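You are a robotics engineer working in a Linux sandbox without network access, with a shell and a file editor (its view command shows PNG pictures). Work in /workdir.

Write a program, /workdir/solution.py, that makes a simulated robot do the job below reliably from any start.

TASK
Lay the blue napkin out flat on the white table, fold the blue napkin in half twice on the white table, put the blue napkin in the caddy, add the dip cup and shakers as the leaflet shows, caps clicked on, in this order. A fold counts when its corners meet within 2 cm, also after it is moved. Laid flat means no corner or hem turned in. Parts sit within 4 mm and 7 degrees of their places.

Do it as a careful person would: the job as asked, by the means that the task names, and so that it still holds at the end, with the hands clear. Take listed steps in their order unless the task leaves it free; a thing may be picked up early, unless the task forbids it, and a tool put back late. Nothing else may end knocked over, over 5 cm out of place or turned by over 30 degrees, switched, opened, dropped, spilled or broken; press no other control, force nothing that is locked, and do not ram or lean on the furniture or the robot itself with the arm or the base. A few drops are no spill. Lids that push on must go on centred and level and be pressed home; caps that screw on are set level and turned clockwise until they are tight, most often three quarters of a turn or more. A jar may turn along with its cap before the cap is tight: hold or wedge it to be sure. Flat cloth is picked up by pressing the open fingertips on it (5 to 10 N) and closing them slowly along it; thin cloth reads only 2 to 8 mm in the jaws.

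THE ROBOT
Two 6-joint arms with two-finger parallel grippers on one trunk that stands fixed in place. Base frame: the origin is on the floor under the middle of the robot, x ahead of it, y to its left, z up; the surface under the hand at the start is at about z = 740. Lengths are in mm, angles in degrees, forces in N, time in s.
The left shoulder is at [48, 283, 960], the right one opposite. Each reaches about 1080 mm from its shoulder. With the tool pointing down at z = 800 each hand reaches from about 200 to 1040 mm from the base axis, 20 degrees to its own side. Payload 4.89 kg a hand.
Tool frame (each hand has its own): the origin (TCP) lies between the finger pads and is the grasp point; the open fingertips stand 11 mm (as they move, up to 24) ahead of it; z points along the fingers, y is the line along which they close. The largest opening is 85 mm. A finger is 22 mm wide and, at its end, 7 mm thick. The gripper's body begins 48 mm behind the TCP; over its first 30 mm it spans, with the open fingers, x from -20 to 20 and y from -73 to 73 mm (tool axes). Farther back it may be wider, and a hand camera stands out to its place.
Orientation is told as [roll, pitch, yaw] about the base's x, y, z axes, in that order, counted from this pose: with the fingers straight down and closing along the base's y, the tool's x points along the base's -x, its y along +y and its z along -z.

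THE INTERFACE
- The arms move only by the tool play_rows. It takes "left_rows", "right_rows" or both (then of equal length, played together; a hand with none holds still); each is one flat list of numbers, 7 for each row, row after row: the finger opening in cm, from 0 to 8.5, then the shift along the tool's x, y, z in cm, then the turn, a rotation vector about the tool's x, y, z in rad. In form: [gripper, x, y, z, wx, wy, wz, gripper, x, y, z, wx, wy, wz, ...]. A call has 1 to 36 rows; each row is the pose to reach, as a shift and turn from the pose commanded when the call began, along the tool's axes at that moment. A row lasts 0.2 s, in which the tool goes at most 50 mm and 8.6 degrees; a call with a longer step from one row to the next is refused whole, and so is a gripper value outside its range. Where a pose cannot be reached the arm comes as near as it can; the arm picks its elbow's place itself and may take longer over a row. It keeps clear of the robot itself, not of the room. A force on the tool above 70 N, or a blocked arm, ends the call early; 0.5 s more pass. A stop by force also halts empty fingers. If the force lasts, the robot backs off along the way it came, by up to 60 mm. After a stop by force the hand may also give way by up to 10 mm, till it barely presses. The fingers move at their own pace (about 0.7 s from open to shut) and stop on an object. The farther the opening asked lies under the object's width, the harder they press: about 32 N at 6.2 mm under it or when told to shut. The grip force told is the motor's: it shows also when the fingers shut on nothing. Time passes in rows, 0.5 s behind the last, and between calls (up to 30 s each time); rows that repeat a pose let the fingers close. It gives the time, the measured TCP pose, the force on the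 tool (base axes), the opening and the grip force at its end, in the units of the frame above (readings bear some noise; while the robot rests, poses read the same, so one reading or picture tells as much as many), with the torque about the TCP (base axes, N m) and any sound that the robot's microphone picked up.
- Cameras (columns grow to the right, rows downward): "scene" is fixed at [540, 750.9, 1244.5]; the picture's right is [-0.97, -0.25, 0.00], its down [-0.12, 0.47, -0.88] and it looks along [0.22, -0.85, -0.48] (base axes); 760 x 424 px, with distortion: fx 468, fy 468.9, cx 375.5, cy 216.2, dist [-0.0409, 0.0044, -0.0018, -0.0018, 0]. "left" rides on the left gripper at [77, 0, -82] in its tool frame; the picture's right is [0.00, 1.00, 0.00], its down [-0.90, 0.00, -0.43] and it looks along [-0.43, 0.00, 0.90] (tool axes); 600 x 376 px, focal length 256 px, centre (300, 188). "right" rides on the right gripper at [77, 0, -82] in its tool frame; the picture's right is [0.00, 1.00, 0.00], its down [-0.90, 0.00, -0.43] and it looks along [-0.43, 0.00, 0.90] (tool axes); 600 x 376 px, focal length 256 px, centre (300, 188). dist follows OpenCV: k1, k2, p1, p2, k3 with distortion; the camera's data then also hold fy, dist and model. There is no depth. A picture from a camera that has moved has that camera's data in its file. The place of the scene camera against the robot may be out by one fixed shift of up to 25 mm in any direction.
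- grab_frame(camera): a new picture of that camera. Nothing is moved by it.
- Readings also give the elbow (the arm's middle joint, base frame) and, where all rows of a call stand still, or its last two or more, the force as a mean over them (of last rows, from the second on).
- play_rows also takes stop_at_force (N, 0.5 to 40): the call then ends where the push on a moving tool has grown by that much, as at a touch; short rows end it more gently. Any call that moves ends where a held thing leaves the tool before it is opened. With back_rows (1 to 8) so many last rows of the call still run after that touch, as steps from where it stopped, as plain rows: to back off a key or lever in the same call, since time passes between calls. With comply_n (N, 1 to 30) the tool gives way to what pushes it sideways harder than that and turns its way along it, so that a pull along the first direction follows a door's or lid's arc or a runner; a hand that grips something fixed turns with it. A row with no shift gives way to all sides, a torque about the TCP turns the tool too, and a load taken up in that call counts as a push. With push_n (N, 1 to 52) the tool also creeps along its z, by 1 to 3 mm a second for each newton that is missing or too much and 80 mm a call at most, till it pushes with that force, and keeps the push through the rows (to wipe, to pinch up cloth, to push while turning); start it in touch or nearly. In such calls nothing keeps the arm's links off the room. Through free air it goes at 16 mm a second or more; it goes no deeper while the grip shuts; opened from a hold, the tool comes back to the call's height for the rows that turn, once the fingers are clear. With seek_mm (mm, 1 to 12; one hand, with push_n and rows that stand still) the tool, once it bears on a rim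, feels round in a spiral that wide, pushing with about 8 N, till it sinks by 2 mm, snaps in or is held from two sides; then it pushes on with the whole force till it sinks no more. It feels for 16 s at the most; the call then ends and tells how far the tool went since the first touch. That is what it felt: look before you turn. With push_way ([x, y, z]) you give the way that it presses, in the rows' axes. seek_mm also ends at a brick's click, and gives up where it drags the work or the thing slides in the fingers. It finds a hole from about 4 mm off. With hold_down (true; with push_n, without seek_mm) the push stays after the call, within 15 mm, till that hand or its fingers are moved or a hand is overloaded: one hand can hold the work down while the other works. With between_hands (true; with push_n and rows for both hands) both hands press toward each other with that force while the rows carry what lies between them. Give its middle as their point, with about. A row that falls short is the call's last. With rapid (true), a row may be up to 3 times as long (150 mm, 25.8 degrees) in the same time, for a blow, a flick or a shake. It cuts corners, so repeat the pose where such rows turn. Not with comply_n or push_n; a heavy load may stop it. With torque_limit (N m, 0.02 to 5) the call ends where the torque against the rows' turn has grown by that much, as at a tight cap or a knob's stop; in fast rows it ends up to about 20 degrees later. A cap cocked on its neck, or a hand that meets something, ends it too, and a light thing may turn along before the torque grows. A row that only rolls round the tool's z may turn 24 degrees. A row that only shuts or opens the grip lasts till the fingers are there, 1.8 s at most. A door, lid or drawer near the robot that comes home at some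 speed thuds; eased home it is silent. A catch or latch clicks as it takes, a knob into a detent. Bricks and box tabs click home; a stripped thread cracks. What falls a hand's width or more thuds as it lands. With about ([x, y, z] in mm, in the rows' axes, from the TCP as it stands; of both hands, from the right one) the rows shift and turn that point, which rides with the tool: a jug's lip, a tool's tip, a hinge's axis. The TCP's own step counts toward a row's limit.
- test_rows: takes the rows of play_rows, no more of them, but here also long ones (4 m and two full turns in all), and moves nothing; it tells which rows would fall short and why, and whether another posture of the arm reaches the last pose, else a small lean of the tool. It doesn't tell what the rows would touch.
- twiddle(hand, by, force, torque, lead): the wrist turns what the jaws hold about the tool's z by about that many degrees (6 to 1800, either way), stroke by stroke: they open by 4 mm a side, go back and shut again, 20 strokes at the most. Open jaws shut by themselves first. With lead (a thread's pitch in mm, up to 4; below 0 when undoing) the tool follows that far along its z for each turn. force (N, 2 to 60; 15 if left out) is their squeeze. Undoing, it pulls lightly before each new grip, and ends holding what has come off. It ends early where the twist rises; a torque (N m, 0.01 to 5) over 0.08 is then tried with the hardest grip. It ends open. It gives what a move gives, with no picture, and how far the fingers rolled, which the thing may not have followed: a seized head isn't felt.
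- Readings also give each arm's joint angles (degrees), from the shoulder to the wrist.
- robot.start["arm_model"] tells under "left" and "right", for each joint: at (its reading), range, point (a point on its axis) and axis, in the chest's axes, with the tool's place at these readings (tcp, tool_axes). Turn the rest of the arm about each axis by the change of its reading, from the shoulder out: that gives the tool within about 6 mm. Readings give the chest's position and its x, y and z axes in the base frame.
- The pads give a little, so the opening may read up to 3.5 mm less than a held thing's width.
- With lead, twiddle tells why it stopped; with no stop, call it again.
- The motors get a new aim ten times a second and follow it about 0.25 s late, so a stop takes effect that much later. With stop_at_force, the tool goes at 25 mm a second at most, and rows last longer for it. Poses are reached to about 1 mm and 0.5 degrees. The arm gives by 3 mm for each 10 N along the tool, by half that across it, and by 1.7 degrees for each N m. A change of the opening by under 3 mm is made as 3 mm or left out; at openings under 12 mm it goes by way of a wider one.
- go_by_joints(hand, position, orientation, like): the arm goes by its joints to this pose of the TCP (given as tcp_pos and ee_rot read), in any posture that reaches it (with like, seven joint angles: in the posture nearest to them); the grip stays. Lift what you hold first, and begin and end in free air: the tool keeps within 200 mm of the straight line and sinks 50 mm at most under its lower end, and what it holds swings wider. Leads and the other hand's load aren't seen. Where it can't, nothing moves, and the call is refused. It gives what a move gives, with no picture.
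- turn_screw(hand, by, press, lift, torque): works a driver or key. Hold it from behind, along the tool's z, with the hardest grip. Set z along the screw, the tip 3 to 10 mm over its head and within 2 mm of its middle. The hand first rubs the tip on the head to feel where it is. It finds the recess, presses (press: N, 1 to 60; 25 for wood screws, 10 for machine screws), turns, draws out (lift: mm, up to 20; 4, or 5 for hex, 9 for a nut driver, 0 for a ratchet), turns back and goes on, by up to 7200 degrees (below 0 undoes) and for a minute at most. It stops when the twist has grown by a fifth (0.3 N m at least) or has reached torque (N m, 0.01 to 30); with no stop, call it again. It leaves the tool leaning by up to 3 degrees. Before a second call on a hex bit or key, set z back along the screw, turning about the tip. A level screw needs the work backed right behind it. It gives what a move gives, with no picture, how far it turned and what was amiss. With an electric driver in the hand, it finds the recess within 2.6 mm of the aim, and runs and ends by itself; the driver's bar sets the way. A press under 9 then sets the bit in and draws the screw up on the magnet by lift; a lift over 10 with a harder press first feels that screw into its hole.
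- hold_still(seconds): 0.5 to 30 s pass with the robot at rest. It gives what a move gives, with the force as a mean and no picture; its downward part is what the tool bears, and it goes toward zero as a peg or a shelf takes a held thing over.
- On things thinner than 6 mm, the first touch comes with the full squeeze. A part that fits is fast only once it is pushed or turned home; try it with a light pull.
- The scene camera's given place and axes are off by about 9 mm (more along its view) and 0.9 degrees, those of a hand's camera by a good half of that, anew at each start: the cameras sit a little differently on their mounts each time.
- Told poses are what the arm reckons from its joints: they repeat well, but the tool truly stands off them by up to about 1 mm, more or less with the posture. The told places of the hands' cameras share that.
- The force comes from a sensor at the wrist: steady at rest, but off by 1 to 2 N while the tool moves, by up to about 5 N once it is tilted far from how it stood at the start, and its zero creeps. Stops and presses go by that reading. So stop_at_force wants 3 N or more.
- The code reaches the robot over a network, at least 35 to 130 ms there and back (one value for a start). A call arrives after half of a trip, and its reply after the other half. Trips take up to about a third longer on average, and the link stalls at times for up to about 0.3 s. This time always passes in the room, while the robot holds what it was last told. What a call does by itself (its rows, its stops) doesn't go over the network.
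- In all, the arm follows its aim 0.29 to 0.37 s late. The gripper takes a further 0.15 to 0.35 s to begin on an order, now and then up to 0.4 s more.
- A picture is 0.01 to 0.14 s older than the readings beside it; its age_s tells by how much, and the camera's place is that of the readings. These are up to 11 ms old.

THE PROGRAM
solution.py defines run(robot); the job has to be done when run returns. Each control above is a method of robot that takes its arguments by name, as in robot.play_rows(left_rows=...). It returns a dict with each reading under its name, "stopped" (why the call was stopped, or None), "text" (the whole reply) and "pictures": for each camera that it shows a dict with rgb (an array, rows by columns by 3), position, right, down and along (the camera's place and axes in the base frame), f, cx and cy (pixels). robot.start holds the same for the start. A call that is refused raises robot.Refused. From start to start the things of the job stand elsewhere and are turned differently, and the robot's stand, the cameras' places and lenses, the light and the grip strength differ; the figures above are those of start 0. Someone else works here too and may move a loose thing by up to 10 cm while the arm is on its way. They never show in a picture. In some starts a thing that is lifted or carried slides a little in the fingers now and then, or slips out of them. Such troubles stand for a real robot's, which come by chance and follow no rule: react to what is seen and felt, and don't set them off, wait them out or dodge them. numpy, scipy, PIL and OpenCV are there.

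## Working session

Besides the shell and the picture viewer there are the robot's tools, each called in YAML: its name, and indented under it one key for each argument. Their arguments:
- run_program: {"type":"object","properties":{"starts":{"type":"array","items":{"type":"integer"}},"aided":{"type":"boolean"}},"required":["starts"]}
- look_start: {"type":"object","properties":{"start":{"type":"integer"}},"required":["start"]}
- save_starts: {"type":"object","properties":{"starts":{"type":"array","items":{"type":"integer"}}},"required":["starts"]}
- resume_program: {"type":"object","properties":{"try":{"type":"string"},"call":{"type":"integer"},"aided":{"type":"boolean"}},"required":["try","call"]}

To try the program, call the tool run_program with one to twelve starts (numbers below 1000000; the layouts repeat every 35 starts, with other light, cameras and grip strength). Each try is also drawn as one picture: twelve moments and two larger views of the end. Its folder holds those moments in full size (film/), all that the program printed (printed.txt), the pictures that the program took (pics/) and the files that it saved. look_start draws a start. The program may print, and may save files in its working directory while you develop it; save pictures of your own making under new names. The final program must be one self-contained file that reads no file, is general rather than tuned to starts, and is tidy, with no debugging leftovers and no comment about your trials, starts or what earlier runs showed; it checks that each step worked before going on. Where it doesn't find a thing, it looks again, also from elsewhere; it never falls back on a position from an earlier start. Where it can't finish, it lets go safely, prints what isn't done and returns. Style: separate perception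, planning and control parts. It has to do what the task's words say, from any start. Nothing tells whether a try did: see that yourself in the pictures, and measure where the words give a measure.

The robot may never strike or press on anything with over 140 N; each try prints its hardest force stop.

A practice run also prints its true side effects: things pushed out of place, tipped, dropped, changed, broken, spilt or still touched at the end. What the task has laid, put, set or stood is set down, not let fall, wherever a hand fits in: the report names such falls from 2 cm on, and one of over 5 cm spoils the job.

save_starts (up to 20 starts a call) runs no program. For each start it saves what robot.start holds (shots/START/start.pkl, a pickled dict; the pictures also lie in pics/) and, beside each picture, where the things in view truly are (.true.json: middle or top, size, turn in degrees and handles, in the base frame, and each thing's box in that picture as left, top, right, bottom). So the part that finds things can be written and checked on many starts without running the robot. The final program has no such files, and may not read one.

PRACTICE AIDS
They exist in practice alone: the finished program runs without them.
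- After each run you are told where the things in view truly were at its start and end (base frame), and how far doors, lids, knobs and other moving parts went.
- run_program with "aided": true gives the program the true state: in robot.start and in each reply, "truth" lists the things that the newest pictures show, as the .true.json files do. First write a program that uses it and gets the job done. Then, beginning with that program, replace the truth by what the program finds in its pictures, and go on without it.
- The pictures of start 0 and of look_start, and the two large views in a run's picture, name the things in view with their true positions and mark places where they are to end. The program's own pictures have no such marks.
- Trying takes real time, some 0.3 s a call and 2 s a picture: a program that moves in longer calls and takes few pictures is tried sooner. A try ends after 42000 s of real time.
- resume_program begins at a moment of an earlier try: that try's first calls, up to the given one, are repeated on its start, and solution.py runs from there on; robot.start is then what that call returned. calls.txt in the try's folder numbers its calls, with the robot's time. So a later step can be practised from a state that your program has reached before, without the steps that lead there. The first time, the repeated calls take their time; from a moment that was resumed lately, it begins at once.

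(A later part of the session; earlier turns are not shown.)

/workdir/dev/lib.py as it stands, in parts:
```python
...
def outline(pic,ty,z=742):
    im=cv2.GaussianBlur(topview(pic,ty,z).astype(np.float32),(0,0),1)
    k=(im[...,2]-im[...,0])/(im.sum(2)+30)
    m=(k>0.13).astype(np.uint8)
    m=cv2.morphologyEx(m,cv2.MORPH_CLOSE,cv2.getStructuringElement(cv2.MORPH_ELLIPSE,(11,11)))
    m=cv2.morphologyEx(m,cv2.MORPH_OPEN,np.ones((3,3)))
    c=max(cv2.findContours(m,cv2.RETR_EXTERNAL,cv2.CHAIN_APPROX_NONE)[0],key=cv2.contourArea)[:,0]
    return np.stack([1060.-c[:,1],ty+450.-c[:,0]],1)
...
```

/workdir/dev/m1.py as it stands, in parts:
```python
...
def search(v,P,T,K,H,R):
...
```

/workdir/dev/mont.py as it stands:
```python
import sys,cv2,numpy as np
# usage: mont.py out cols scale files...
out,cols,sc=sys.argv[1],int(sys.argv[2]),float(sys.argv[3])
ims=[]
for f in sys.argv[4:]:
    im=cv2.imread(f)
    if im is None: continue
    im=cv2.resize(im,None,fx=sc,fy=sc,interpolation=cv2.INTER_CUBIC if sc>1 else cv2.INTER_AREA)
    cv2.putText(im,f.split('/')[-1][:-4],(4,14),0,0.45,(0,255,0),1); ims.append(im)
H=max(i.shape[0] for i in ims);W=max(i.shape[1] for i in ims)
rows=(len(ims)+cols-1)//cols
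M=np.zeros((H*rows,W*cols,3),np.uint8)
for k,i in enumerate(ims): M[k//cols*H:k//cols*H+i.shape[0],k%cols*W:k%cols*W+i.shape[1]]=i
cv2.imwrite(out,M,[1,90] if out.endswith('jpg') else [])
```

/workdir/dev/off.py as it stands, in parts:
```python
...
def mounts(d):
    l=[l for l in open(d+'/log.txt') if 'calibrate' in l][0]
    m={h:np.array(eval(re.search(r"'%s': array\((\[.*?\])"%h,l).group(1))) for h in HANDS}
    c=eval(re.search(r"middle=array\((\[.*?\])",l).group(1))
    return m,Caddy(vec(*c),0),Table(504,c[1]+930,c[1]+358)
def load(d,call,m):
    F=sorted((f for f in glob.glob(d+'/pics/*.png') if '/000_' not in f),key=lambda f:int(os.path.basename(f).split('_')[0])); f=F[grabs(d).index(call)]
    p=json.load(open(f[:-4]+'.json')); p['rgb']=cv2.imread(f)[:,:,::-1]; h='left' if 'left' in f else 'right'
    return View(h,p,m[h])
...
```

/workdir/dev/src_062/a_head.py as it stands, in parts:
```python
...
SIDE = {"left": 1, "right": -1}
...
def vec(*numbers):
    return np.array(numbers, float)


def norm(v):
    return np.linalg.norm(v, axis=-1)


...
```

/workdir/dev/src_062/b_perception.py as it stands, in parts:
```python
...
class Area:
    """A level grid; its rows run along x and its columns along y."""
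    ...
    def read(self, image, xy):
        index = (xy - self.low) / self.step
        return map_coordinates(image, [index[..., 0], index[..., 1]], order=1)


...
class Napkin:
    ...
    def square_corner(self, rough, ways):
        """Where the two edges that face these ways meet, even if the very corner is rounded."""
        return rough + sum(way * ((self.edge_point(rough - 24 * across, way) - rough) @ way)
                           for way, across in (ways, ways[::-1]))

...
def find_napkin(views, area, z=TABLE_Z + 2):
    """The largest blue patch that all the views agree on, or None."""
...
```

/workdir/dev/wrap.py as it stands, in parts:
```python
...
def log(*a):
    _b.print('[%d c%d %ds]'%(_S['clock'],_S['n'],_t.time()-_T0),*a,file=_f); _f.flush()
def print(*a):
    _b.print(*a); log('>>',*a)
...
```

```bash
cd /workdir; grep -h -E "STAGE (F1|F2)" runs/061_start{121,103,100,104,107}/log.txt | cut -c1-170; python3 dev/mont.py dev/a.jpg 4 0.75 runs/061_start121/nap_259.jpg runs/061_start103/nap_442.jpg runs/061_start100/nap_268.jpg runs/061_start104/nap_968.jpg runs/061_start121/nap_301.jpg runs/061_start103/nap_484.jpg runs/061_start100/nap_310.jpg runs/061_start107/nap_219.jpg
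```

```text
[546 c260 984s] STAGE F1 TRUE open 0.50 top 761 K [[766, 168, 761], [773, -158, 742], [774, -161, 741], [777, 171, 741]] near [23, 3, 3, 23] max 332
[632 c301 1156s] STAGE F2 TRUE open 0.26 top 760 K [[773, 85, 743], [760, 87, 742], [763, 88, 741], [767, 83, 757]] near [11, 3, 3, 15] max 17
[978 c443 1836s] STAGE F1 TRUE open 0.49 top 756 K [[760, -170, 756], [754, -172, 741], [770, 157, 741], [771, 156, 741]] near [16, 16, 1, 1] max 329
[1061 c484 1990s] STAGE F2 TRUE open 0.26 top 755 K [[772, -66, 742], [773, -59, 752], [766, -69, 741], [765, -70, 741]] near [7, 12, 1, 1] max 17
[584 c269 1169s] STAGE F1 TRUE open 0.50 top 758 K [[766, -161, 751], [761, -162, 746], [755, 170, 741], [761, 157, 748]] near [7, 7, 16, 16] max 332
[668 c310 1305s] STAGE F2 TRUE open 0.27 top 758 K [[787, -87, 743], [782, -80, 754], [770, -77, 741], [762, -83, 741]] near [14, 14, 10, 10] max 25
[467 c231 913s] STAGE F1 TRUE open 0.50 top 755 K [[767, -118, 750], [756, -111, 755], [761, 213, 749], [762, 214, 747]] near [14, 14, 2, 2] max 332
[546 c271 1063s] STAGE F2 TRUE open 0.26 top 755 K [[766, 129, 744], [762, 123, 744], [771, 124, 746], [772, 125, 748]] near [7, 7, 2, 2] max 11
[1230 c564 2484s] STAGE F1 TRUE open 0.52 top 752 K [[777, 220, 743], [754, 220, 747], [759, -110, 743], [784, -109, 741]] near [23, 23, 25, 25] max 330
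[1310 c604 2630s] STAGE F2 TRUE open 0.27 top 760 K [[764, 135, 760], [778, 115, 749], [769, 121, 742], [766, 147, 741]] near [23, 13, 13, 23] max 35
[1795 c816 3806s] STAGE F1 TRUE open 0.47 top 767 K [[765, -106, 759], [767, -109, 748], [759, 218, 751], [754, 217, 753]] near [12, 12, 5, 5] max 327
[2165 c969 4912s] STAGE F1 TRUE open 0.50 top 754 K [[766, -109, 742], [747, 204, 754], [760, 214, 741], [766, -115, 742]] near [6, 21, 21, 6] max 329
[2245 c1009 5089s] STAGE F2 TRUE open 0.27 top 760 K [[756, 138, 741], [755, 127, 742], [773, 139, 753], [750, 142, 742]] near [7, 11, 21, 7] max 26
[2620 c1168 6036s] STAGE F1 TRUE open 0.54 top 757 K [[758, 217, 753], [773, -109, 743], [761, -88, 757], [700, 221, 741]] near [59, 28, 28, 59] max 338
[375 c177 798s] STAGE F1 TRUE open 0.50 top 755 K [[770, -163, 748], [762, -165, 742], [771, 164, 743], [769, 165, 746]] near [10, 10, 4, 4] max 330
[462 c219 1001s] STAGE F2 TRUE open 0.26 top 756 K [[770, -88, 742], [775, -80, 745], [760, -96, 741], [764, -91, 742]] near [7, 10, 6, 6] max 22
```

View /workdir/dev/a.jpg

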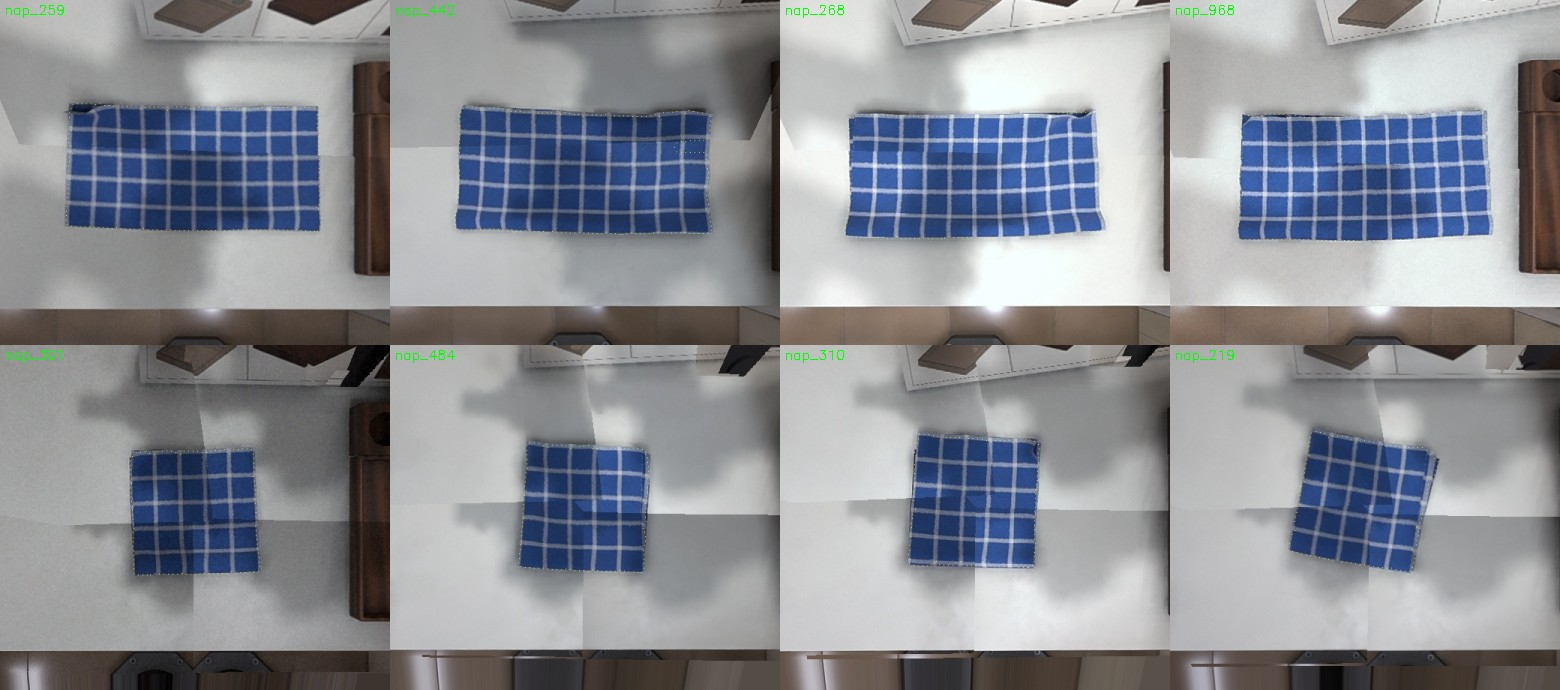

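```bash
cd /workdir; cat > dev/gz.py <<'E'
import sys,glob,re
import numpy as np
for d in sorted(glob.glob('/workdir/runs/%s_*'%sys.argv[1])):
    L=open(d+'/log.txt').read().split('\n'); o=''; on=False
    for i,l in enumerate(L):
        if 'STAGE flat' in l:
            if o: print(o)
            on=True; o=d[-3:]
        g=re.search(r' c(\d+) .*napkin .* K (\[\[.*\]\]) near (\[.*\]) max (\d+)',l)
        if g and on:
            K=np.array(eval(g.group(2))); m=int(g.group(4))
            o+=' | %s z%d'%(m if m<100 else max(eval(g.group(3))),K[:,2].max()-740)
        if 'STAGE T' in l or 'trying' in l: on=False
    print(o)
E
python3 dev/gz.py 061
```

```text
100 | 330 z8 | 16 z11 | 16 z11 | 25 z14 | 25 z14 | 25 z15 | 74 z39
101 | 331 z10 | 6 z1 | 6 z1 | 15 z5 | 15 z5 | 15 z5 | 10 z9
102 | 328 z12 | 8 z9 | 7 z8 | 12 z5 | 12 z5 | 13 z5 | 9 z14
103 | 328 z16 | 16 z16 | 17 z17 | 17 z12 | 17 z12 | 17 z12 | 11 z15
104 | 327 z14 | 14 z15 | 14 z15 | 11 z8 | 11 z8
104 | 330 z5 | 25 z7 | 24 z4 | 35 z20 | 35 z20
104 | 322 z9 | 12 z19 | 12 z19
104 | 331 z13 | 21 z14 | 21 z13 | 26 z13 | 26 z13
104 | 325 z12 | 59 z17 | 65 z17
105 | 331 z9 | 8 z3 | 8 z3 | 17 z6 | 17 z6 | 17 z6 | 13 z11
106 | 334 z9 | 13 z12 | 12 z12 | 17 z12 | 17 z12 | 17 z12 | 6 z10
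107 | 329 z8 | 10 z8 | 10 z7 | 22 z5 | 22 z5 | 21 z5 | 8 z8
109 | 328 z13 | 4 z14 | 4 z14 | 13 z3 | 13 z3 | 13 z3 | 7 z9
110 | 331 z11 | 10 z7 | 10 z7 | 9 z6 | 9 z6 | 9 z6 | 10 z7
111 | 329 z8 | 2 z3 | 3 z4 | 14 z10 | 14 z10 | 12 z9 | 8 z9
121 | 332 z1 | 23 z21 | 24 z21 | 17 z17 | 17 z17 | 18 z18 | 9 z9
```

```bash
cd /workdir; awk '/STAGE F2/{f=1} f' runs/061_start104/log.txt | grep -E "napkin \[|lay_by|shake|heap|STAGE|trying|recover" | sed -E 's/ sides \[[^]]*\]//; s/ K \[.*//' | cut -c1-130 | head -70; cat runs/061_start104/printed.txt | cut -c1-200
```

```text
[546 c271 1063s] STAGE F2 TRUE open 0.26 top 755
[550 c272 1066s] >> trying again: a hand fell short of its way
[561 c276 1072s] recover
[566 c280 1076s] napkin [695.1  36.1] size [167.2 173.2] ang 3 cover 0.248 TRUE open 0.26 top 755
[598 c291 1201s] napkin [649.7 255.9] size [167.6 204.1] ang 28 cover 0.227 TRUE open 0.23 top 784
[635 c304 1317s] napkin [664.7 193.5] size [162.9 337. ] ang -13 cover 0.376 TRUE open 0.38 top 778
[659 c314 1419s] shake_out
[667 c319 1425s] napkin [810.5  87.1] size [168.4 341.9] ang -17 cover 0.391 TRUE open 0.40 top 765
[699 c331 1531s] lay_by_hem
[709 c336 1540s] napkin [727.9  96.3] size [266.  345.8] ang -3 cover 0.565 TRUE open 0.57 top 763
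[744 c348 1641s] napkin [641.  191.4] size [163.9 308.8] ang -24 cover 0.403 TRUE open 0.40 top 781
[779 c362 1730s] napkin [610.6 153. ] size [295.1 323.3] ang 23 cover 0.555 TRUE open 0.55 top 781
[806 c372 1814s] shake_out
[814 c377 1820s] napkin [672.1 101.8] size [336.1 332.9] ang -2 cover 0.973 TRUE open 0.97 top 755
[836 c387 1852s] napkin [687.9 118.6] size [335.9 337.2] ang -2 cover 0.984 TRUE open 0.98 top 755
[862 c400 1888s] napkin [679.5 119.3] size [335.7 334.4] ang -1 cover 0.980 TRUE open 0.97 top 755
[885 c411 1923s] napkin [694.4 134.9] size [334.4 336.3] ang -2 cover 0.979 TRUE open 0.97 top 755
[912 c422 1982s] lay_by_hem
[921 c427 1990s] napkin [679.5  76.9] size [332.1 333.9] ang 5 cover 0.963 TRUE open 0.97 top 756
[945 c439 2017s] napkin [673.4  74.6] size [334.2 332.8] ang 4 cover 0.967 TRUE open 0.97 top 756
[974 c451 2056s] napkin [658.2 102.9] size [330.3 333.2] ang 4 cover 0.923 TRUE open 0.94 top 747
[1003 c463 2094s] napkin [661.4  99.3] size [335.8 330.2] ang 5 cover 0.914 TRUE open 0.93 top 748
[1028 c474 2120s] napkin [656.3  92.2] size [325.7 333.3] ang 9 cover 0.903 TRUE open 0.92 top 747
[1057 c486 2193s] lay_by_hem
[1067 c491 2201s] napkin [707.3 119.6] size [320.7 335.7] ang -9 cover 0.842 TRUE open 0.85 top 758
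[1100 c502 2302s] lay_by_hem
[1110 c507 2309s] napkin [685.   79.6] size [331.5 334.9] ang 4 cover 0.956 TRUE open 0.96 top 756
[1133 c519 2338s] napkin [675.4  75.4] size [331.8 334.9] ang 2 cover 0.959 TRUE open 0.96 top 756
[1158 c530 2369s] napkin [685.1  72.7] size [332.4 335.1] ang 5 cover 0.968 TRUE open 0.97 top 753
[1162 c531 2372s] STAGE flat TRUE open 0.97 top 753
[1184 c543 2408s] napkin [655.4  50.3] size [330.5 332.4] ang 0 cover 0.959 TRUE open 0.97 top 753
[1226 c563 2481s] napkin [691.1  55.3] size [175.7 338.1] ang 1 cover 0.511 TRUE open 0.52 top 752
[1230 c564 2484s] STAGE F1 TRUE open 0.52 top 752
[1256 c575 2522s] napkin [656.8  46.3] size [335.5 175.6] ang -1 cover 0.512 TRUE open 0.53 top 752
[1296 c595 2620s] napkin [700.4  48.6] size [167.7 182.8] ang 7 cover 0.247 TRUE open 0.27 top 760
[1310 c604 2630s] napkin [697.2  47. ] size [166.5 178.4] ang 6 cover 0.245 TRUE open 0.27 top 760
[1310 c604 2630s] STAGE F2 TRUE open 0.27 top 760
[1314 c605 2632s] >> trying again: a hand fell short of its way
[1325 c609 2638s] recover
[1330 c613 2642s] napkin [699.5  48.1] size [164.8 183. ] ang 7 cover 0.248 TRUE open 0.27 top 760
[1364 c624 2762s] napkin [613.6 258.6] size [164.9 189.3] ang 21 cover 0.216 TRUE open 0.21 top 773
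[1393 c637 2845s] napkin [651.  158.3] size [171.  427.1] ang 4 cover 0.411 TRUE open 0.41 top 779
[1422 c647 2953s] shake_out
[1431 c652 2960s] napkin [781.6  65.8] size [245.6 361.4] ang 16 cover 0.556 TRUE open 0.56 top 769
[1464 c664 3083s] lay_by_hem
[1474 c669 3092s] napkin [683.   93.8] size [308. 340.] ang 0 cover 0.900 TRUE open 0.91 top 755
[1499 c680 3128s] napkin [661.1 103.5] size [307.8 339.6] ang 7 cover 0.899 TRUE open 0.91 top 755
[1524 c693 3164s] napkin [655.1 101.6] size [307.4 339.1] ang 5 cover 0.897 TRUE open 0.90 top 755
[1545 c703 3192s] napkin [645.7 100.4] size [307.7 339.9] ang 6 cover 0.892 TRUE open 0.90 top 755
[1569 c714 3225s] napkin [629.9 105.8] size [306.1 339.4] ang 9 cover 0.855 TRUE open 0.88 top 755
[1603 c726 3352s] lay_by_hem
[1612 c731 3361s] napkin [700.4 121.7] size [292.8 340.6] ang -3 cover 0.822 TRUE open 0.82 top 767
[1645 c743 3514s] lay_by_hem
[1655 c748 3523s] napkin [688.4  82.5] size [324.2 333.5] ang 3 cover 0.928 TRUE open 0.93 top 759
[1678 c760 3554s] napkin [674.7  80.9] size [330.7 333. ] ang 2 cover 0.949 TRUE open 0.95 top 758
[1704 c771 3590s] napkin [683.3  79.2] size [336.3 335.2] ang 2 cover 0.967 TRUE open 0.97 top 749
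[1726 c782 3632s] napkin [683.3  79.4] size [336.4 335. ] ang 2 cover 0.970 TRUE open 0.98 top 749
[1730 c783 3636s] STAGE flat TRUE open 0.98 top 749
[1751 c795 3678s] napkin [658.3  50.3] size [329.7 334.1] ang 1 cover 0.949 TRUE open 0.96 top 749
[1791 c815 3803s] napkin [687.1  52.9] size [159.1 355.1] ang 2 cover 0.451 TRUE open 0.47 top 767
[1795 c816 3806s] STAGE F1 TRUE open 0.47 top 767
[1821 c828 3882s] napkin [664.6  47.6] size [341.1 159.7] ang -1 cover 0.450 TRUE open 0.47 top 767
[1838 c833 3921s] >> trying again: the fingers took no cloth at the table's edge
[1854 c839 3993s] recover
[1860 c843 3999s] napkin [663.2  47.6] size [341.  159.3] ang -1 cover 0.452 TRUE open 0.48 top 767
[1894 c854 4181s] lay_by_hem
[1904 c859 4190s] napkin [740.   92.1] size [206. 335.] ang 0 cover 0.592 TRUE open 0.61 top 756
[1936 c870 4294s] napkin [692.2 128.7] size [236.5 409.5] ang -18 cover 0.527 TRUE open 0.52 top 773
[1967 c880 4490s] shake_out
[1975 c885 4498s] napkin [752.2  45. ] size [334.2 327.9] ang 14 cover 0.753 TRUE open 0.75 top 771
trying again: a hand fell short of its way
trying again: a hand fell short of its way
trying again: the fingers took no cloth at the table's edge
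trying again: a hand fell short of its way
trying again: the fingers took no cloth at the table's edge
stopped: 5 tries were not enough for the napkin folded in the caddy. Not done: the napkin folded in the caddy, the dip cup seated, the salt shaker seated, the pepper shaker seated, the cap on the salt
```

```bash
cd /workdir; awk '/STAGE flat/{n++} n>=1 && n<=4' runs/061_start104/log.txt | grep -E "see_far|\] end|tips|STAGE F1|\] grip|front" | uniq | cut -c1-190 | sed -n '1,9p;17,26p;34,43p'; ls runs/061_start104/x_* | wc -l
```

```text
[426 c211 801s] front 503 [[495.0, -113.0], [821.0, -115.0], [817.0, 216.0], [490.0, 213.0]]
[439 c215 828s] tips [array([500. , 183.4]), array([500. , -82.7])]
[439 c216 829s] grip [1.6, 1.6] [[823, -116, 754], [492, -109, 741], [487, 210, 754], [816, 216, 748]]
[445 c218 868s] see_far_corner left [751.7 216.1] [757.7 216.1] [[758, -117, 754], [673, -108, 810], [673, 211, 825], [755, 214, 748]]
[445 c219 870s] see_far_corner right [ 756.1 -115. ] [ 763.1 -118. ] [[758, -117, 754], [673, -108, 810], [673, 211, 824], [755, 214, 748]]
[448 c220 885s] tips [(array([742.4, 182.1]), array([0, 0])), (array([752.1, -84. ]), array([0, 0]))]
[448 c221 886s] end [1.6, 1.6] [[767, -118, 750], [745, -113, 754], [743, 209, 764], [757, 214, 749]]
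[448 c222 887s] end [1.6, 1.6] [[767, -118, 750], [745, -113, 754], [742, 209, 764], [757, 214, 749]]
[467 c231 913s] STAGE F1 TRUE open 0.50 top 755 K [[767, -118, 750], [756, -111, 755], [761, 213, 749], [762, 214, 747]] near [14, 14, 2, 2] max 332
[517 c254 1033s] end [2.0, 2.3] [[764, 127, 744], [760, 119, 746], [757, 121, 760], [755, 123, 759]]
[1188 c544 2410s] front 503 [[494.0, -115.0], [820.0, -114.0], [820.0, 217.0], [492.0, 214.0]]
[1201 c548 2428s] tips [array([500. , 183.6]), array([500. , -85.4])]
[1201 c549 2428s] grip [1.6, 1.6] [[819, 217, 745], [500, 215, 753], [500, -113, 753], [823, -113, 741]]
[1208 c551 2455s] see_far_corner left [754.9 216.5] [756.9 217.5] [[755, 219, 744], [685, 216, 815], [685, -113, 817], [761, -111, 741]]
[1208 c552 2456s] see_far_corner right [ 755.1 -114.2] [ 759.1 -111.2] [[755, 219, 744], [685, 216, 815], [685, -113, 817], [761, -111, 741]]
[1211 c553 2465s] tips [(array([744.8, 187.6]), array([0, 0])), (array([747.2, -81.3]), array([0, 0]))]
[1211 c554 2466s] end [1.6, 1.6] [[776, 220, 743], [754, 213, 750], [756, -107, 754], [782, -110, 741]]
[1211 c555 2466s] end [1.6, 1.6] [[776, 220, 743], [754, 213, 750], [756, -107, 754], [781, -110, 741]]
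[1230 c564 2484s] STAGE F1 TRUE open 0.52 top 752 K [[777, 220, 743], [754, 220, 747], [759, -110, 743], [784, -109, 741]] near [23, 23, 25, 25] max 330
[1281 c587 2595s] end [2.0, 2.0] [[741, 135, 763], [751, 109, 765], [764, 110, 741], [765, 140, 741]]
[1755 c796 3681s] front 503 [[499.0, -117.0], [823.0, -113.0], [819.0, 217.0], [500.0, 210.0]]
[1768 c800 3710s] tips [array([500., 180.]), array([500., -87.])]
[1768 c801 3711s] grip [1.6, 1.6] [[512, -112, 744], [820, -113, 749], [818, 216, 749], [488, 205, 747]]
[1774 c803 3752s] see_far_corner left [754.2 216.7] [758.2 219.7] [[682, -112, 800], [760, -112, 749], [758, 218, 749], [677, 211, 822]]
[1774 c804 3753s] see_far_corner right [ 758.  -112.7] [ 765.  -108.7] [[682, -112, 800], [760, -112, 749], [758, 218, 749], [677, 211, 822]]
[1776 c805 3770s] tips [(array([745.3, 189. ]), array([0, 0])), (array([756., -78.]), array([0, 0]))]
[1776 c806 3771s] end [1.6, 1.6] [[743, -103, 750], [766, -109, 749], [760, 218, 749], [744, 216, 761]]
[1776 c807 3772s] end [1.6, 1.6] [[743, -103, 750], [766, -109, 749], [760, 218, 749], [744, 216, 761]]
[1795 c816 3806s] STAGE F1 TRUE open 0.47 top 767 K [[765, -106, 759], [767, -109, 748], [759, 218, 751], [754, 217, 753]] near [12, 12, 5, 5] max 327
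42
```

```bash
cd /workdir; cat > dev/el.py <<'E'
exec(open('/workdir/dev/off.py').read())
for d in sorted(glob.glob('/workdir/runs/061_*')):
    m,c,t=mounts(d); L=open(d+'/log.txt').read().split('\n'); far={}; n=0; o=d[-3:]
    for i,l in enumerate(L):
        g=re.search(r'see_far_corner (\w+) \[(.*?)\] \[(.*?)\]',l)
        if g: far[g.group(1)]=vec(*map(float,g.group(3).split()))
        if 'STAGE flat' in l: n=0
        g=re.search(r' c(\d+) .*\] end \[.*?\] (\[\[.*\]\])',l)
        if g and far:
            v=load(d,int(g.group(1)),m); hand=v.hand
            if hand not in far: continue
            e=far.pop(hand); K=np.array(eval(g.group(2))); z=742 if n<2 else 744; n+=1
            ways=vec(1,0),vec(0,SIDE[hand]); mid=e-30*sum(ways)
            cloth=find_napkin([v],Area(mid-85,mid+85),z)
            s=cloth.square_corner(e,ways) if cloth else e*np.nan
            k=K[np.argsort(norm(K[:,:2]-e))[:2]]; k=k[np.argmax(k[:,0])]
            o+=' | %s seen %s true %s'%(hand[0],(s-e).round().astype(int) if cloth else None,(k[:2]-e).round().astype(int))
            if n==4: print(o); o=d[-3:]
    if len(o)>3: print(o)
E
python3 dev/el.py
```

```text
100 | l seen [-1  0] true [ 2 -1] | r seen [5 4] true [5 2] | l seen [-10 -33] true [   7 -159] | r seen [-6 -1] true [5 0]
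101 | l seen [  0 -29] true [8 2] | r seen [5 1] true [1 0] | l seen [  0 -33] true [   8 -163] | r seen [-1 -5] true [ 1 -1]
102 | l seen [ -7 -10] true [ 3 -2] | r seen [-3 12] true [-2 -2] | l seen [ -7 -23] true [   4 -166] | r seen [2 1] true [ 1 -3]
103 | l seen [-2  2] true [ 4 -2] | r seen [-8  2] true [-1 -1] | l seen [  5 -28] true [   6 -162] | r seen [-3  0] true [ 6 -5]
104 | l seen [-8  1] true [-1 -2] | r seen [1 9] true [4 0] | l seen [ -6 -25] true [-1 -2] | r seen [-2 30] true [  3 158]
104 | l seen [-2  0] true [19  2] | r seen [-1  0] true [22  1] | l seen [  4 -31] true [11  2] | r seen [ 6 17] true [ 12 149]
104 | l seen [-6  0] true [ 2 -2] | r seen [ 1 31] true [1 0] | l seen [-11   1] true [ 1 -3] | r seen [2 5] true [ 1 -2] | l seen [ -4 -26] true [ 3 -3] | r seen [-6 33] true [ -6 166]
104 | l seen None true [25 -2] | r seen [ 9 -3] true [11  2]
105 | l seen [  0 -33] true [ 8 -1] | r seen [5 0] true [4 0] | l seen [ -5 -17] true [   4 -163] | r seen [4 1] true [2 0]
106 | l seen [-6  1] true [3 0] | r seen [-7 32] true [ 1 -3] | l seen [  2 -31] true [   3 -161] | r seen [ 4 34] true [ 0 -1]
107 | l seen [  0 -32] true [ 4 -4] | r seen [-5  3] true [-3 -4] | l seen [6 1] true [ -11 -165] | r seen [-1 33] true [ 0 -4]
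109 | l seen [-9 -4] true [2 2] | r seen [-11  -1] true [-10   5] | l seen [ -5 -25] true [   2 -161] | r seen [-7  6] true [4 0]
110 | l seen [-4  1] true [ 5 -1] | r seen [-1  1] true [-2 -3] | l seen [  0 -32] true [   8 -161] | r seen [ 4 26] true [-5  2]
111 | l seen [3 3] true [10  2] | r seen [-7 -1] true [ 2 -4] | l seen [-2 -7] true [   7 -164] | r seen [-4 -7] true [ 1 -2]
121 | l seen None true [ 6 -1] | r seen [ 7 32] true [8 1] | l seen [-6  0] true [2 0] | r seen [ 0 32] true [ -5 164]
```

```bash
cd /workdir; python3 dev/mont.py dev/a.jpg 3 0.8 runs/061_start104/x_{03,04,13,14,15,16}.jpg
```

```text
(no output)
```

View /workdir/dev/a.jpg

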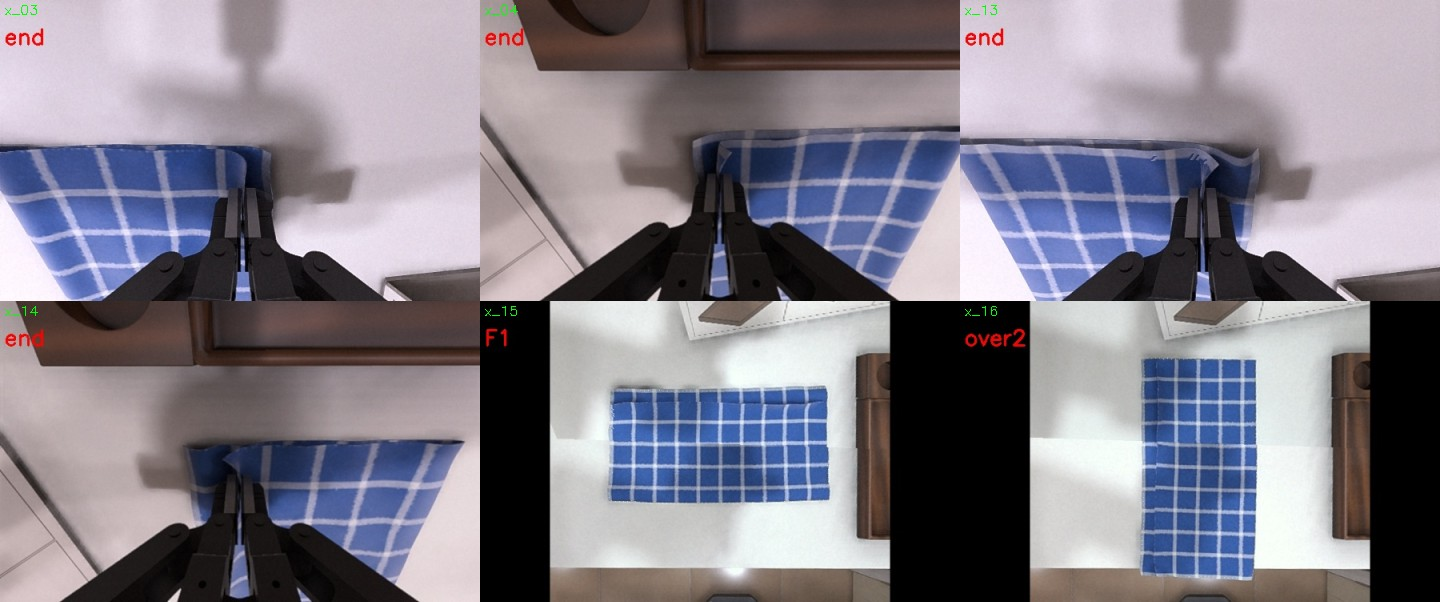

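```bash
cd /workdir; python3 - <<'E'
s=open('dev/el.py').read()
s=s.replace("s=cloth.square_corner(e,ways) if cloth else e*np.nan","s=vec(np.quantile(cloth.outline[:,0],0.985),0) if cloth else e*np.nan")
s=s.replace("Area(mid-85,mid+85)","Area(mid-110,mid+110)")
s=s.replace("k=K[np.argsort(norm(K[:,:2]-e))[:2]]; k=k[np.argmax(k[:,0])]","k=K[np.argsort(norm(K[:,:2]-e))[:2 if n<3 else 4]]; k=k[np.argmax(k[:,0])]")
s=s.replace("(s-e).round().astype(int) if cloth else None,(k[:2]-e).round().astype(int)","round((s-e)[0]) if cloth else None,round(k[0]-e[0])")
open('dev/el2.py','w').write(s)
E
python3 dev/el2.py
```

```text
100 | l seen 1 true 2 | r seen 5 true 5 | l seen 2 true 13 | r seen 6 true 11
101 | l seen 7 true 8 | r seen 5 true 1 | l seen 2 true 8 | r seen 1 true 1
102 | l seen 2 true 3 | r seen 1 true -2 | l seen 0 true 8 | r seen 3 true 1
103 | l seen 4 true 4 | r seen -2 true -1 | l seen 16 true 13 | r seen 6 true 7
104 | l seen -3 true -1 | r seen 2 true 4 | l seen 1 true 6 | r seen 8 true 7
104 | l seen 19 true 19 | r seen 20 true 22 | l seen 9 true 11 | r seen 8 true 13
104 | l seen 2 true 2 | r seen 4 true 1 | l seen 1 true 1 | r seen 3 true 1 | l seen -1 true 3 | r seen -2 true -6
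104 | l seen 28 true 25 | r seen 9 true 11
105 | l seen 9 true 8 | r seen 5 true 4 | l seen 5 true 4 | r seen 4 true 2
106 | l seen 1 true 3 | r seen 0 true 1 | l seen 6 true 5 | r seen 4 true 0
107 | l seen 5 true 4 | r seen -2 true -3 | l seen 20 true -10 | r seen 5 true 0
109 | l seen -1 true 2 | r seen -7 true -10 | l seen 8 true 2 | r seen 2 true 4
110 | l seen 4 true 5 | r seen -1 true -2 | l seen 6 true 8 | r seen 5 true 6
111 | l seen 11 true 10 | r seen 2 true 2 | l seen 4 true 9 | r seen 2 true 3
121 | l seen 9 true 6 | r seen 8 true 8 | l seen 2 true 2 | r seen 5 true -1
```

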